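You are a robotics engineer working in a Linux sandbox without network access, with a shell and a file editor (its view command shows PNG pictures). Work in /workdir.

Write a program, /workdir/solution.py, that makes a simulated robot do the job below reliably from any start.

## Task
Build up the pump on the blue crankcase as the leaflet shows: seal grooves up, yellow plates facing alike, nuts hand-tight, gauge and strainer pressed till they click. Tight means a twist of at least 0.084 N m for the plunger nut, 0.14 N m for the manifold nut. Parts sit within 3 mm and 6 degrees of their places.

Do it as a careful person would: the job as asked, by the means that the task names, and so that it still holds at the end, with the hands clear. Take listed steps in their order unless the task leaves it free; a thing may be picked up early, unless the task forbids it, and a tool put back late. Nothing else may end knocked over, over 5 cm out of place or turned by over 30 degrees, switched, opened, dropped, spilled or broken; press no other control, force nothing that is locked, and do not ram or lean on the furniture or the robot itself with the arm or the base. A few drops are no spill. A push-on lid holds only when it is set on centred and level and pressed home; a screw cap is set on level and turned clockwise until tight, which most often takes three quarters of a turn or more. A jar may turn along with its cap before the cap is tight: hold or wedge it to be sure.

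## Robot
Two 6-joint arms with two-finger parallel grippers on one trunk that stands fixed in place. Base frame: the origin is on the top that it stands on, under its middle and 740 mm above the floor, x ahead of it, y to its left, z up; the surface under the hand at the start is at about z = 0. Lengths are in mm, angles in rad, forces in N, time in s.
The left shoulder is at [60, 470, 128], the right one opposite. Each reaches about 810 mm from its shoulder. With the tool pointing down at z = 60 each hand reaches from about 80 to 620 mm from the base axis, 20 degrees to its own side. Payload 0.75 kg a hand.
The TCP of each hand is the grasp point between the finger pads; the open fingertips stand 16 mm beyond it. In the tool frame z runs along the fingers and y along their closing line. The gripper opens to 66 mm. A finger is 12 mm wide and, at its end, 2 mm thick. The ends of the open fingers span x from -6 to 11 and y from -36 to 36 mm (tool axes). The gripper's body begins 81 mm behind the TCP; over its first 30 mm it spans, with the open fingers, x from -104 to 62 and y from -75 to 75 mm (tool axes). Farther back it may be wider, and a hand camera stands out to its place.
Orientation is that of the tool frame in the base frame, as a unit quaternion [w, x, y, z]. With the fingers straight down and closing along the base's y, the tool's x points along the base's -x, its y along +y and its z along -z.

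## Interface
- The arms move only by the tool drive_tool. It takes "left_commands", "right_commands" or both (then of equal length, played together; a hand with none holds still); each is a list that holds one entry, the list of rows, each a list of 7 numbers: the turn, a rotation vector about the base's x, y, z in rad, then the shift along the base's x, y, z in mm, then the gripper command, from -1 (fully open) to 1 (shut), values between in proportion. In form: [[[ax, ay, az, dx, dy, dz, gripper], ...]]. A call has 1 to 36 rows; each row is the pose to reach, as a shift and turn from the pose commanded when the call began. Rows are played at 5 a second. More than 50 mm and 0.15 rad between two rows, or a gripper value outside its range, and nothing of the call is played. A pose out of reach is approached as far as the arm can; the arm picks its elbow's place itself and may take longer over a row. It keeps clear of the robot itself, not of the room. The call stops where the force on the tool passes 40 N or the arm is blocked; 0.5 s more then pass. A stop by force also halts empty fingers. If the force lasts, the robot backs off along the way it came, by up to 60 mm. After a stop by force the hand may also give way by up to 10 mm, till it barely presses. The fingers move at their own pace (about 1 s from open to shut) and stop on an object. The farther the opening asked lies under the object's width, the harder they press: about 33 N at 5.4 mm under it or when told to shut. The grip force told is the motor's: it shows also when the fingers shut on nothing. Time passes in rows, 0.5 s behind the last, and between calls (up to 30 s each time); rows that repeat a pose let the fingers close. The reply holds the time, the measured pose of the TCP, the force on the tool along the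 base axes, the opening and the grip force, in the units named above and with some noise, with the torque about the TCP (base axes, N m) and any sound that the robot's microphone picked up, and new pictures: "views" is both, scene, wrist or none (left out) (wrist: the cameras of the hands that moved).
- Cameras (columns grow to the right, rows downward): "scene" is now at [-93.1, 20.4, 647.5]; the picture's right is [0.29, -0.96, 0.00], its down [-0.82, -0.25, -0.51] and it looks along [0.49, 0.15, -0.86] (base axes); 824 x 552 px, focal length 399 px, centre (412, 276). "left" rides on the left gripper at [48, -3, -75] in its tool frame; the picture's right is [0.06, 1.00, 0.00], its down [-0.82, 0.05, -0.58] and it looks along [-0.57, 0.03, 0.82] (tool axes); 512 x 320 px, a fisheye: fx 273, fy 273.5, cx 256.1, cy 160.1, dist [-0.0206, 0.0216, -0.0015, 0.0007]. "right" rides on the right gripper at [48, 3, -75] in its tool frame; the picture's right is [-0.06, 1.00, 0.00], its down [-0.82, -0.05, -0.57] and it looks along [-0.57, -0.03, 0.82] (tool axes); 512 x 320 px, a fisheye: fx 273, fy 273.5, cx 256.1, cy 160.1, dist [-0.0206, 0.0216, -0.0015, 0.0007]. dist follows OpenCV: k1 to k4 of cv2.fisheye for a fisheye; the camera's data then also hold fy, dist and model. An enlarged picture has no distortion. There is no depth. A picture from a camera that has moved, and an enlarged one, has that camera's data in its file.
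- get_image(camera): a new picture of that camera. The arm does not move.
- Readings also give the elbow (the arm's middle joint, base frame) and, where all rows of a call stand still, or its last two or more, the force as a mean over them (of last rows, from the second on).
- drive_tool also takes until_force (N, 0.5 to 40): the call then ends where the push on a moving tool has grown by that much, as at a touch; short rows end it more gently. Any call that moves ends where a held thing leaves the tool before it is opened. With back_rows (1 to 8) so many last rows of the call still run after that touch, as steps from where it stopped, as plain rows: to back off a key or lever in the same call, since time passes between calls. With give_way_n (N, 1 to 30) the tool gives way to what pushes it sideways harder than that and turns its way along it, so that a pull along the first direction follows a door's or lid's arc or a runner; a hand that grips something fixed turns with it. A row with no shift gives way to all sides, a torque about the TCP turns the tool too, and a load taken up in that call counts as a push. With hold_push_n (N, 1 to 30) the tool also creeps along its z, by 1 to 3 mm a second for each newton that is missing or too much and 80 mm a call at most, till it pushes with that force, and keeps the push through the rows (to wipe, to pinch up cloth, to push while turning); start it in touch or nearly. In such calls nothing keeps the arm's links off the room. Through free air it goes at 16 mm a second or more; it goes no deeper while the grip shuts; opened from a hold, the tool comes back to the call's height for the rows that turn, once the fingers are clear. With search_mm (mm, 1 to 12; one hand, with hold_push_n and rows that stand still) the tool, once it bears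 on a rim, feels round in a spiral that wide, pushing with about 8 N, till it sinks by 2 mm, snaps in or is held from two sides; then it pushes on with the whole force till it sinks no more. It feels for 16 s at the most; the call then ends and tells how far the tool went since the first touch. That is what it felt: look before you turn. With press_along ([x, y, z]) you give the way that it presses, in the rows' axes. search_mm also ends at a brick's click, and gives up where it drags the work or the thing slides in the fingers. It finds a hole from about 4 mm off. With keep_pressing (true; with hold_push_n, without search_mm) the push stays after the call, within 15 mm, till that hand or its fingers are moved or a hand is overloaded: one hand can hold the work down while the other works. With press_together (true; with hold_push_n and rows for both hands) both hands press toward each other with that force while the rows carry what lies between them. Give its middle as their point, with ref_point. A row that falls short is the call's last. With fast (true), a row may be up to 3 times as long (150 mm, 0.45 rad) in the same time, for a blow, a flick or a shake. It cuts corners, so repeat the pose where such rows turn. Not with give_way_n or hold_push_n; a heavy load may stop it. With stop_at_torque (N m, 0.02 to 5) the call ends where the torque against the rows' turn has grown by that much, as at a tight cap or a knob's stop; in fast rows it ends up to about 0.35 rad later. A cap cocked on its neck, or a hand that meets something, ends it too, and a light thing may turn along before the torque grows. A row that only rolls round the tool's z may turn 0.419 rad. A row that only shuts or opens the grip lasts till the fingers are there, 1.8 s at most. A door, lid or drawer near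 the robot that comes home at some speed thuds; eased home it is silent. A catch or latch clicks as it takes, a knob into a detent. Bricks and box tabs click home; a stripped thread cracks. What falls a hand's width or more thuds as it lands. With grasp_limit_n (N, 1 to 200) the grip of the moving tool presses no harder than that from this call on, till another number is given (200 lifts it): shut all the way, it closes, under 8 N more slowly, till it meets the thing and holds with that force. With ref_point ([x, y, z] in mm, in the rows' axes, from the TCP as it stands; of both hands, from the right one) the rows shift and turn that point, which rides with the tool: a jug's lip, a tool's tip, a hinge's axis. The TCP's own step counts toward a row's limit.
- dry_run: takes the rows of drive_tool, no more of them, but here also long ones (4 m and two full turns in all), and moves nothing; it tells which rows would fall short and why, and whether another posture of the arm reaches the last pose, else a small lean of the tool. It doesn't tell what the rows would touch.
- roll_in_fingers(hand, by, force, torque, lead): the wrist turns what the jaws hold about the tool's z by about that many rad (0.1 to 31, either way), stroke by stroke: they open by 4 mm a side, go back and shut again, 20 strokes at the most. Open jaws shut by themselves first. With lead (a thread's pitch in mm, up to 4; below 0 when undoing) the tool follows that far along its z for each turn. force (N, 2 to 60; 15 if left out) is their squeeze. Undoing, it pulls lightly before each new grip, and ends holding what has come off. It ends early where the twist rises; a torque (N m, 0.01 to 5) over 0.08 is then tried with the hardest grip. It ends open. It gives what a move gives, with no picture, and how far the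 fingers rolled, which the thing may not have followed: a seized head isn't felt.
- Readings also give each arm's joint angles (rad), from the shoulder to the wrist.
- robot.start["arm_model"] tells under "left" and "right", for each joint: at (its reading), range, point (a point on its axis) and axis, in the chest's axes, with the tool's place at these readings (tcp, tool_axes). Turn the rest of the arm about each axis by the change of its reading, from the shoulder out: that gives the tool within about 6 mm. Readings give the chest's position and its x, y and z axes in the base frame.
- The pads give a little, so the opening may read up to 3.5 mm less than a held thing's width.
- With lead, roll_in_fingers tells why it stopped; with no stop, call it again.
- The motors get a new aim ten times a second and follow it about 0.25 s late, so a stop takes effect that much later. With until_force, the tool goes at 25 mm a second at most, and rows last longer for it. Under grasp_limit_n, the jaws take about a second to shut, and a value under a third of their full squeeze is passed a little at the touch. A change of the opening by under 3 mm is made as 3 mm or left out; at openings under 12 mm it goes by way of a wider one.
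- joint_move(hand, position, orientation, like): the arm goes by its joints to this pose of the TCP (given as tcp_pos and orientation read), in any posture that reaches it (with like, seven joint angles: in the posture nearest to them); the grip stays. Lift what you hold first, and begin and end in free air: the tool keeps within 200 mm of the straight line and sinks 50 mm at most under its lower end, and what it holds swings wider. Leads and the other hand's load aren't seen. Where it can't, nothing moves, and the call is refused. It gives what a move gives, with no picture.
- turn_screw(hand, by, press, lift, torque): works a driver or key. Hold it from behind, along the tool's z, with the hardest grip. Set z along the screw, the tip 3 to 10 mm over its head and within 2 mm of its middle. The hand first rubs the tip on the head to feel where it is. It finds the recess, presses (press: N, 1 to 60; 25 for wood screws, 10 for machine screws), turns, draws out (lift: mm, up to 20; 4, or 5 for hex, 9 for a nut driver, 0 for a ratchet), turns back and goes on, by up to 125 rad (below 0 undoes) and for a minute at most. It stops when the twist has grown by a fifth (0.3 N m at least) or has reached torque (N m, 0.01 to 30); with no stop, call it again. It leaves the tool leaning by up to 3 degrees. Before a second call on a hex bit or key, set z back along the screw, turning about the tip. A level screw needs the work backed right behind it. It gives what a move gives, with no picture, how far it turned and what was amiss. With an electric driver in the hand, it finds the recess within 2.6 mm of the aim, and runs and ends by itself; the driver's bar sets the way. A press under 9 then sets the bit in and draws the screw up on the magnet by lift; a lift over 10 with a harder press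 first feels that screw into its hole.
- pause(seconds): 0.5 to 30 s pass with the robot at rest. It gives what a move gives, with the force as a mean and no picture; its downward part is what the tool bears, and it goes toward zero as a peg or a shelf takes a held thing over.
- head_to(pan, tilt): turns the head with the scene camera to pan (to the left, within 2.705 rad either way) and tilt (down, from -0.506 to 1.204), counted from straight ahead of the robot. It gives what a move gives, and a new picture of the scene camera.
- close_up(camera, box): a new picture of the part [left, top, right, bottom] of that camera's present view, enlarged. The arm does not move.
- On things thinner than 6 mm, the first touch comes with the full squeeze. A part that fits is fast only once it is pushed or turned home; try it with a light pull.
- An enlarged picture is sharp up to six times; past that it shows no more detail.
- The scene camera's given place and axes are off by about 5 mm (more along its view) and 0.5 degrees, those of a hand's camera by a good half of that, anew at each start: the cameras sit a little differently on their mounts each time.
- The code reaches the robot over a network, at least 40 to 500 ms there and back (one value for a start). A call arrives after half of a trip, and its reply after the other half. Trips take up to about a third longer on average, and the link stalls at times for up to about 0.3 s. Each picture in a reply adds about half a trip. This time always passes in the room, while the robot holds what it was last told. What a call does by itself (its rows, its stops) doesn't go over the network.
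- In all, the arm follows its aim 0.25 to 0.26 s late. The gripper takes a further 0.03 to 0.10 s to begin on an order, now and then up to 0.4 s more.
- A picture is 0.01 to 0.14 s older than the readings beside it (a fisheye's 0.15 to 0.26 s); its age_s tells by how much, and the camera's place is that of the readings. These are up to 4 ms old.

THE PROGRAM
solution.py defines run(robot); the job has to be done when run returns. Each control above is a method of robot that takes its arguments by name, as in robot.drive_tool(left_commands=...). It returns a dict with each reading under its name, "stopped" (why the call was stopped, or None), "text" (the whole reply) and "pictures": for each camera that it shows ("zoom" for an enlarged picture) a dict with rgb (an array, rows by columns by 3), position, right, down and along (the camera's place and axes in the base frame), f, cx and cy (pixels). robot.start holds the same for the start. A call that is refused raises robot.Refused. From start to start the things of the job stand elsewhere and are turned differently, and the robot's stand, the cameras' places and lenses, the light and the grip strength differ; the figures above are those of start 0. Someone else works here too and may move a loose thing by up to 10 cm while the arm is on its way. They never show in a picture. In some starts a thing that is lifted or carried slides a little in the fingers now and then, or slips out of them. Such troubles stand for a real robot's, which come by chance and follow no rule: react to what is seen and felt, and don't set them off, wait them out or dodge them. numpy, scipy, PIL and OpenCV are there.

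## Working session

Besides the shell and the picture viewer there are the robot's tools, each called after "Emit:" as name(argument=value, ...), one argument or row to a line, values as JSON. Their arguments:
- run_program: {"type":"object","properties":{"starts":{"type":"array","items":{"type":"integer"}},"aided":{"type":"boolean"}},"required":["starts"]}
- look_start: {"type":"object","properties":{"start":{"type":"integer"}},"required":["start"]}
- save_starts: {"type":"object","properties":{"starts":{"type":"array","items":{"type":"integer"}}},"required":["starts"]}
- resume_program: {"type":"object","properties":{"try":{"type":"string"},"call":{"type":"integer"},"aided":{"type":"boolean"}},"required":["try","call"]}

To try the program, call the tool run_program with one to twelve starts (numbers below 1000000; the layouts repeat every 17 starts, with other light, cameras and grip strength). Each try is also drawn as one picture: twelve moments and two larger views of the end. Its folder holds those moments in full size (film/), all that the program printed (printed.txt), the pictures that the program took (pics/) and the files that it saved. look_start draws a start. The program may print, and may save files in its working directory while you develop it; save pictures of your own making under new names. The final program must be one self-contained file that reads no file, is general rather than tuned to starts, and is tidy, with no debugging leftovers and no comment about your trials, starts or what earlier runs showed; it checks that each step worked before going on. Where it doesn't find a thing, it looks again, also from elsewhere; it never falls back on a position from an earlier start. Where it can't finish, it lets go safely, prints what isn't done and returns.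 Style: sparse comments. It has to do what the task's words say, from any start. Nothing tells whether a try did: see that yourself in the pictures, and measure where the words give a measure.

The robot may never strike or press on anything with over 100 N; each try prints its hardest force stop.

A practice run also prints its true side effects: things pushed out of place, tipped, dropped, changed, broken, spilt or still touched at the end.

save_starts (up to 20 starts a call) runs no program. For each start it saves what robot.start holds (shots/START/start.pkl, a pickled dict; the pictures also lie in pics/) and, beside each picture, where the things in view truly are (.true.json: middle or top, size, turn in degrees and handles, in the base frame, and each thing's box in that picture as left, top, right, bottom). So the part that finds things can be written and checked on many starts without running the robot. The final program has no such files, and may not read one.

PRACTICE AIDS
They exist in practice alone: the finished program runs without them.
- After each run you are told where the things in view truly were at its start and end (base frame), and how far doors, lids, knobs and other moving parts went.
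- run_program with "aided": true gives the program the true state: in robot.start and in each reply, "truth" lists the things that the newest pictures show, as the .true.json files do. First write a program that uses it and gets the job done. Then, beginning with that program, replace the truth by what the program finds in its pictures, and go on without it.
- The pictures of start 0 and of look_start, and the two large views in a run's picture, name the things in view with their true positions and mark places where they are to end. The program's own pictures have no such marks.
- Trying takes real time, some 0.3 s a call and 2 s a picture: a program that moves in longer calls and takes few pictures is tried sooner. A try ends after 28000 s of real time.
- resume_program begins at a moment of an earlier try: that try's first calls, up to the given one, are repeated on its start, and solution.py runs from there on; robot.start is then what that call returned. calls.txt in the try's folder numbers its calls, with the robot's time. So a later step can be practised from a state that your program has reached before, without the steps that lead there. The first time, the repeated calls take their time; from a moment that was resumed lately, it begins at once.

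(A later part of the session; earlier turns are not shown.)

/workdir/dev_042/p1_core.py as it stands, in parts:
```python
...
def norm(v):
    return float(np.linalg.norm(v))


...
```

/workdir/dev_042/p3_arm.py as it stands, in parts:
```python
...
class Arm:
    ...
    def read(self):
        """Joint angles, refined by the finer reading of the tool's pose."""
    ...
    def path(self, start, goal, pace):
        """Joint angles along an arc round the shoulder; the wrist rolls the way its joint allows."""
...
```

View /workdir/tmp/o.png

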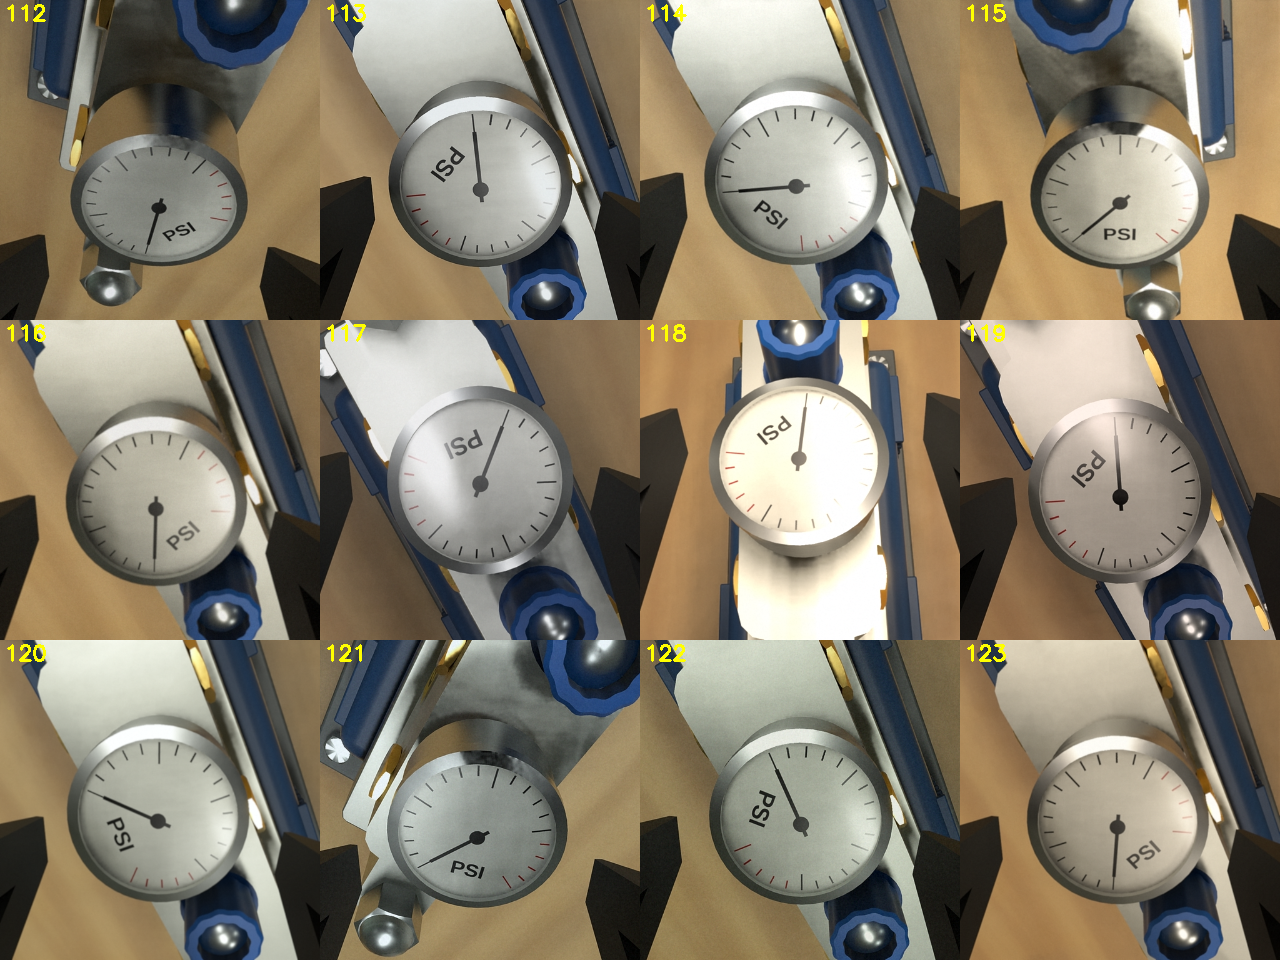

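View /workdir/tmp/o2.png

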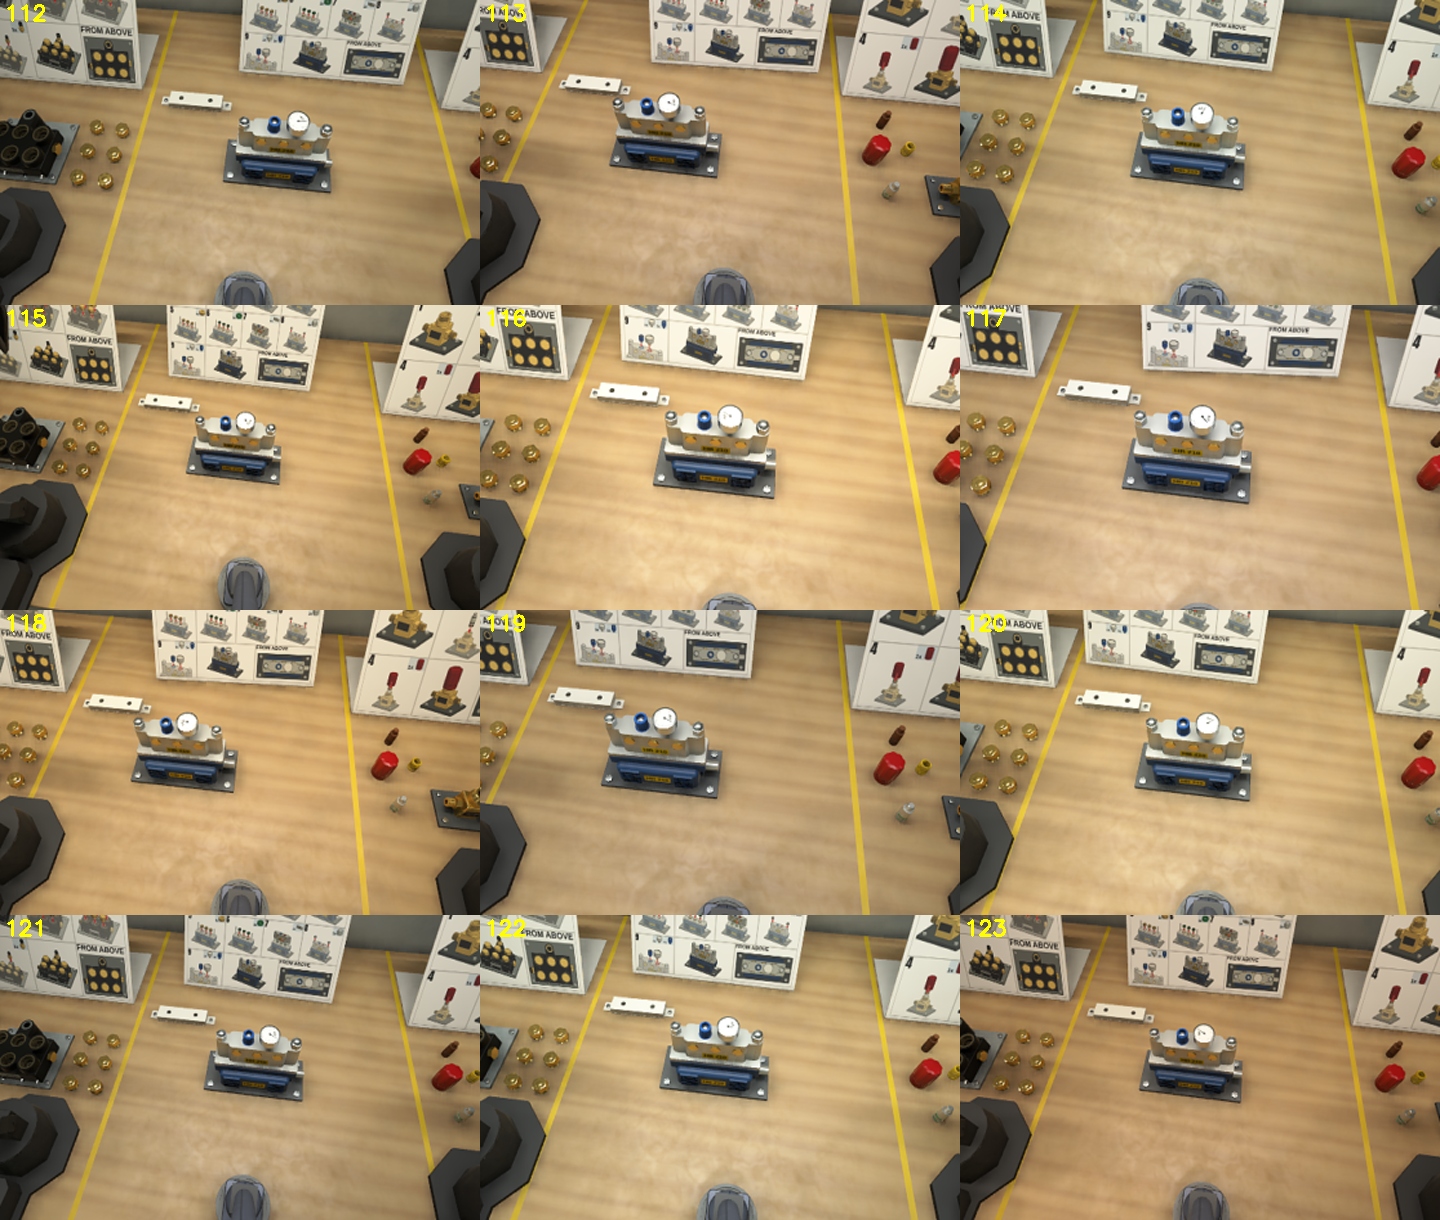

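```bash
cd /workdir && cat > tmp/chk.py <<'E'
import glob,re,json,cv2,numpy as np,sys
YC={112:-50,113:150,114:50,115:50,116:50,117:50,118:150,119:150,120:50,121:0,122:50,123:50}
def pics(s,run='042'):
    fs=sorted(glob.glob(f'runs/{run}_start{s}/pics/*.png'),key=lambda f:int(re.findall(r'/(\d+)_',f.split('pics')[1])[0]))
    return [(int(re.findall(r'/(\d+)_',f.split('pics')[1])[0]),f,json.load(open(f[:-3]+'json'))) for f in fs]
def ray(j,shape):
    d=np.array(j['along'])+np.array(j['right'])*(shape[1]/2-j['cx'])/j['f']+np.array(j['down'])*(shape[0]/2-j['cy'])/j['f']
    return np.array(j['position']),d/np.linalg.norm(d)
def sheet(items,cols,size,out='tmp/o.png'):
    t=[]
    for f,label in items:
        im=cv2.resize(cv2.imread(f),(size,size),interpolation=cv2.INTER_AREA); cv2.putText(im,label,(2,12),0,0.42,(0,255,255),1); t.append(im)
    while len(t)%cols: t.append(0*t[0])
    cv2.imwrite(out,np.vstack([np.hstack(t[i:i+cols]) for i in range(0,len(t),cols)]))
E
python - <<'E'
import sys; sys.path.insert(0,'tmp')
from chk import *
for s in range(112,124):
    L=open(f'runs/042_start{s}/calls.txt').read().splitlines()
    print(s,len(pics(s)),[l.split()[0]+'@'+l.split()[1] for l in L if 'get_image' in l][2:],[l for l in L if len(l.split())>4][:2])
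P=pics(119); sheet([(f,str(n)) for n,f,j in P[20:]],16,96)
E
```

```text
112 181 ['15@20.2', '50@128.9'] []
113 178 ['16@15.5', '54@128.4', '173@312.9'] []
114 171 ['12@15.1', '47@119.8', '143@275.9'] []
115 187 ['16@23.4', '51@137.4', '790@1649.1', '911@1857.0'] []
116 182 ['16@21.7', '62@177.4'] []
117 182 ['16@21.8', '59@162.1', '1457@2867.7'] []
118 264 ['16@20.2', '60@153.2', '554@1202.1', '1431@3122.2', '1491@3403.7', '1500@3431.8'] []
119 183 ['16@19.2', '51@127.3', '761@1645.7'] []
120 169 ['16@18.2', '51@130.3'] []
121 159 ['16@24.5', '51@137.0'] []
122 179 ['16@17.5', '62@168.5', '1059@1968.8'] []
123 167 ['16@19.5', '51@124.3'] []
```

View /workdir/tmp/o.png

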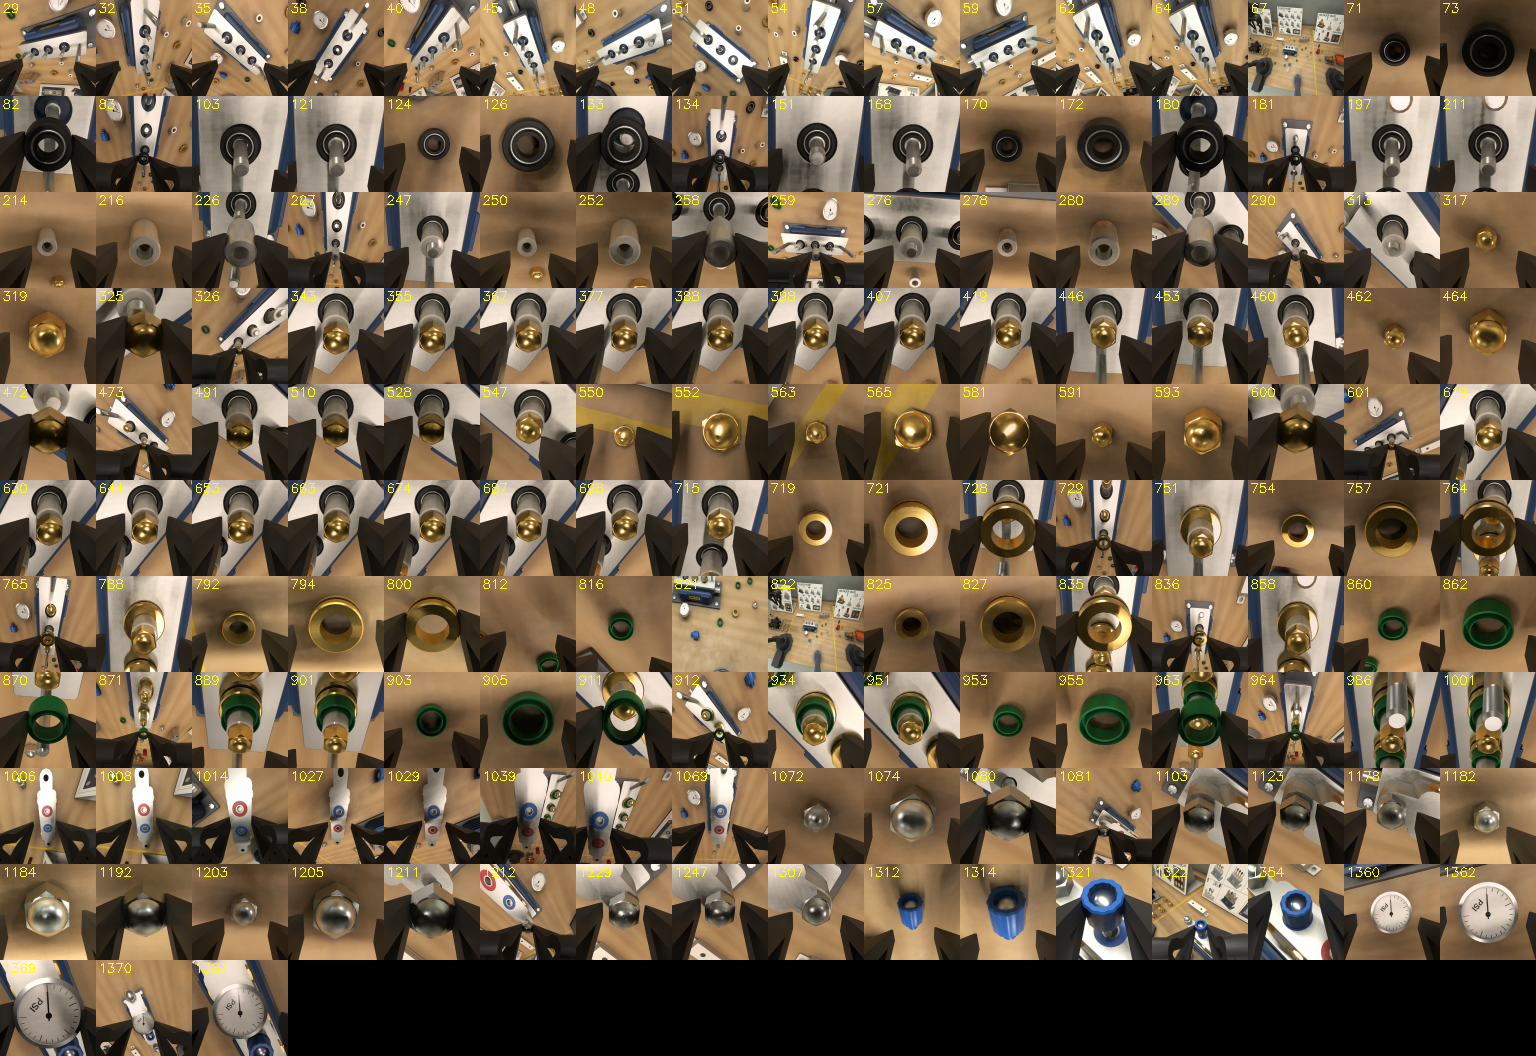

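```bash
cd /workdir && python - <<'E'
import sys; sys.path.insert(0,'tmp')
from chk import *
for s in range(112,124):
    P=pics(s); k=[i for i,(n,f,j) in enumerate(P) if 'scene' in f][3]
    sheet([(f,str(n)) for n,f,j in P[k+1:]],16 if s==118 else 14,100 if s==118 else 110,f'tmp/c{s}.png')
E
```

```text
(no output)
```

View /workdir/tmp/c118.png

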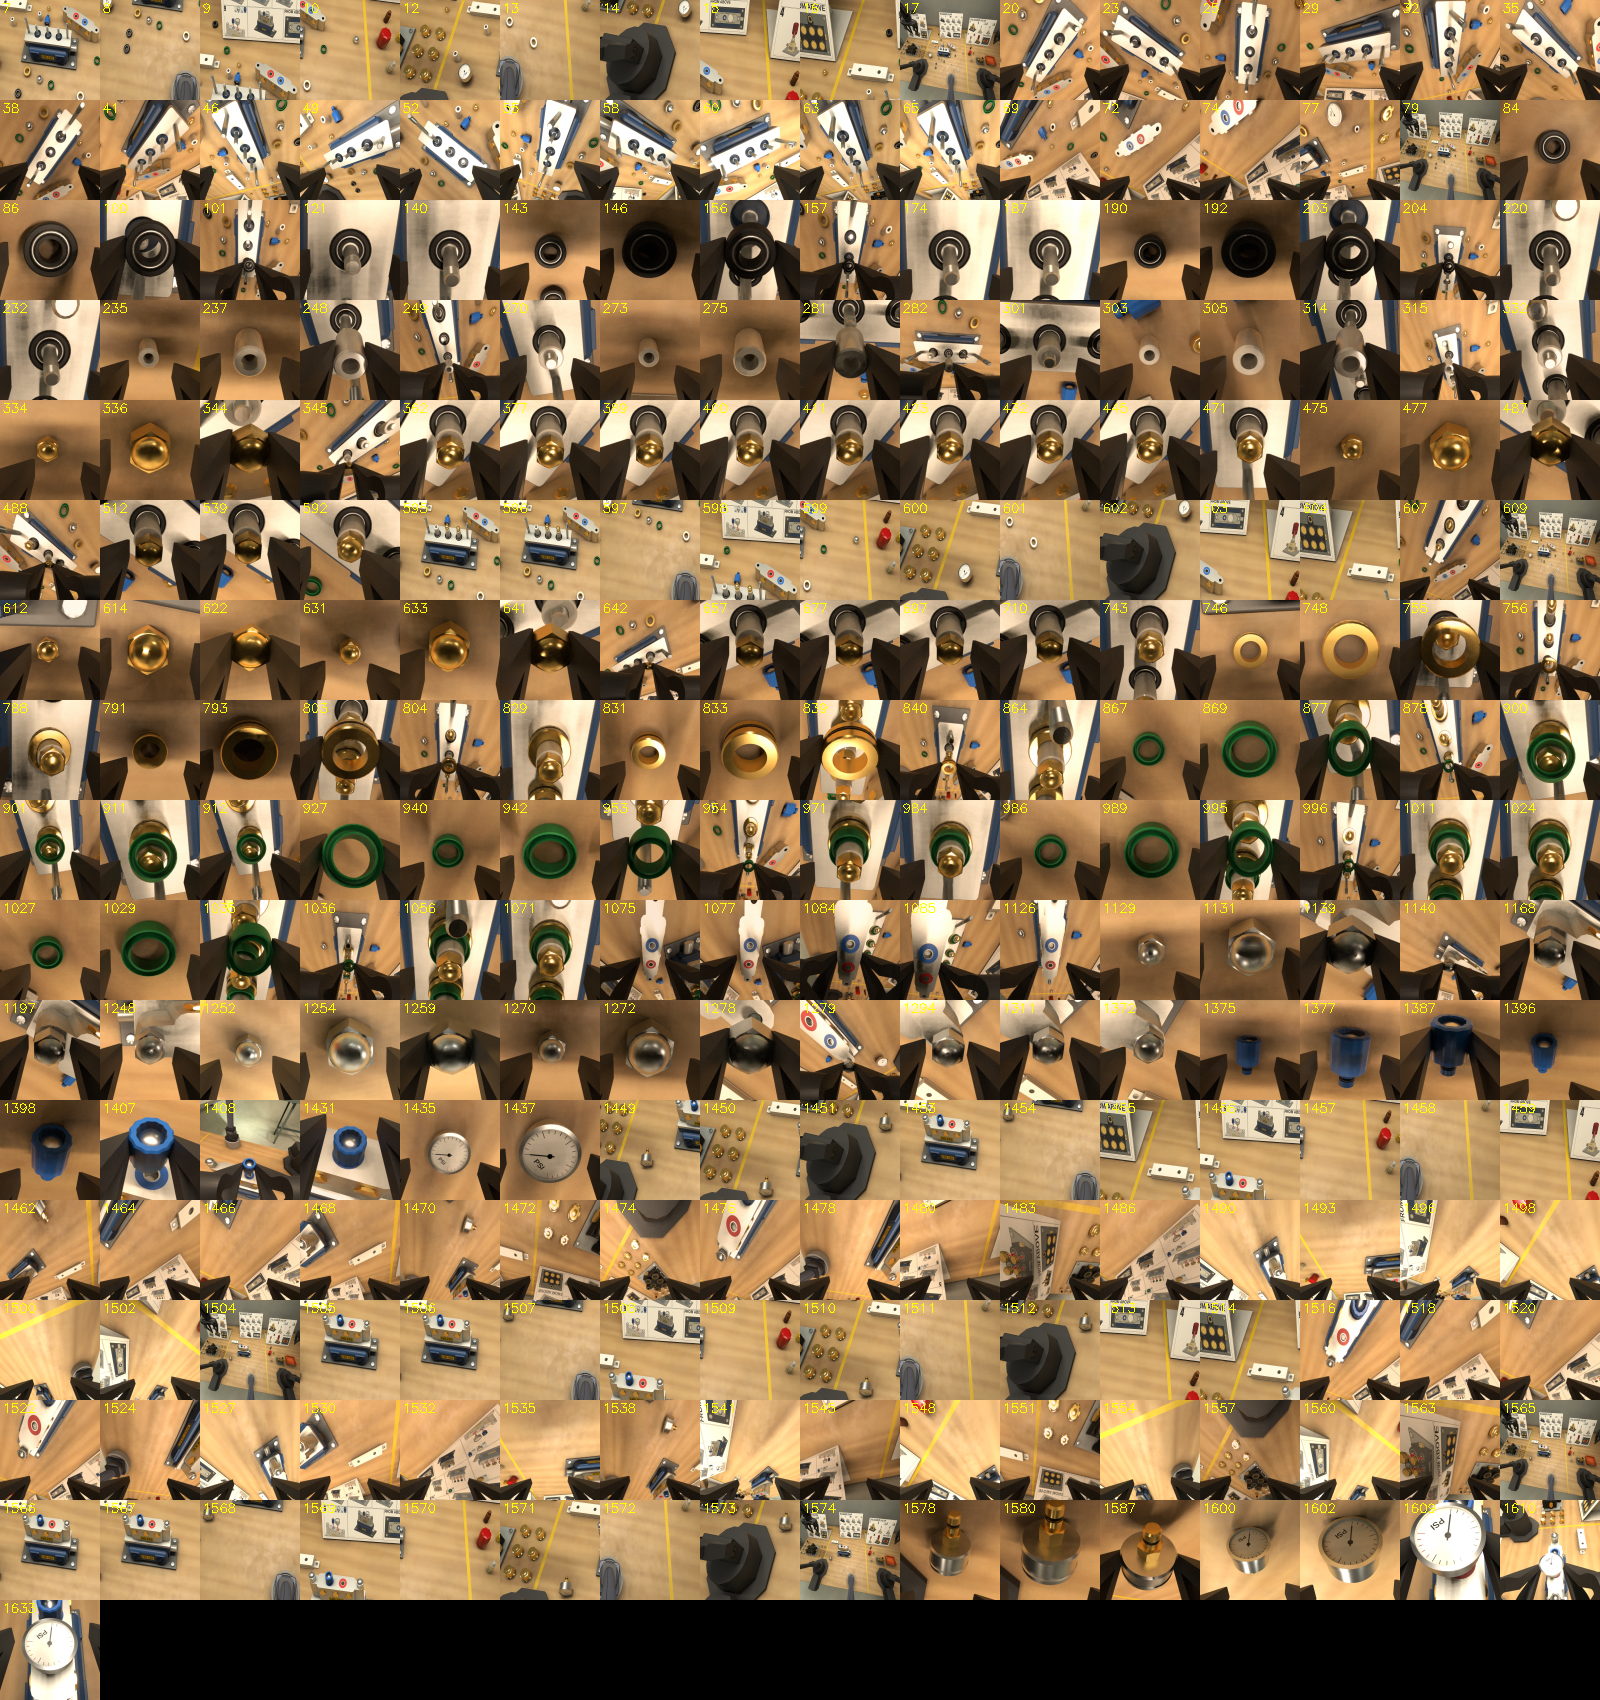

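View /workdir/tmp/c115.png

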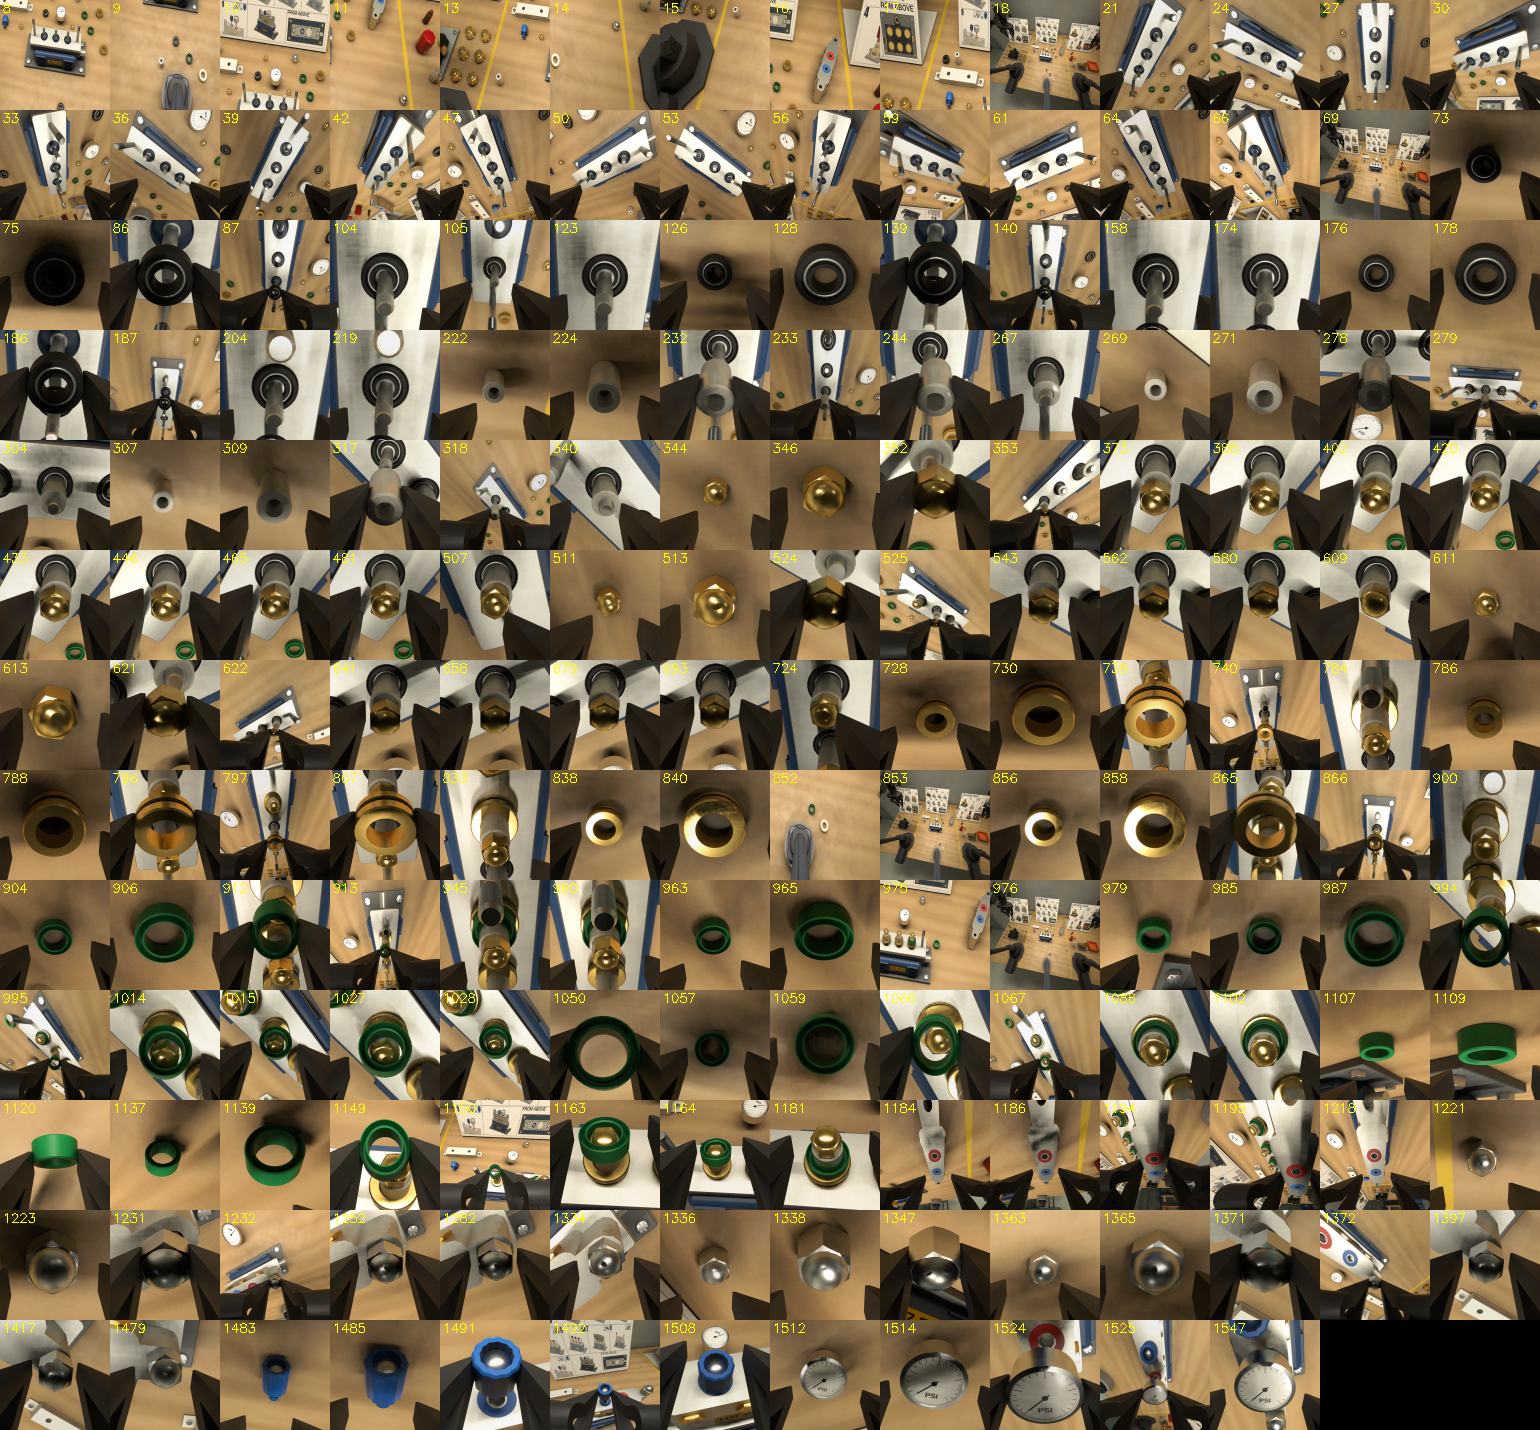

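```bash
cd /workdir && python - <<'E'
import sys; sys.path.insert(0,'tmp')
from chk import *
def rest(s):
    P=pics(s); k=[i for i,(n,f,j) in enumerate(P) if f.endswith('_scene.png')]
    return P,k
for s in range(112,124):
    P,k=rest(s); k=[i for i in k if P[i][0]>30][0]
    sheet([(f,str(n)) for n,f,j in P[k+1:]],17,92,f'tmp/c{s}.png')
for name,ss in dict(a=(112,113),b=(114,116),c=(117,120),d=(121,122),e=(123,)).items():
    cv2.imwrite(f'tmp/cc_{name}.png',np.vstack([np.vstack([cv2.imread(f'tmp/c{s}.png'),np.full((8,17*92,3),255,np.uint8)]) for s in ss]))
E
```

```text
(no output)
```

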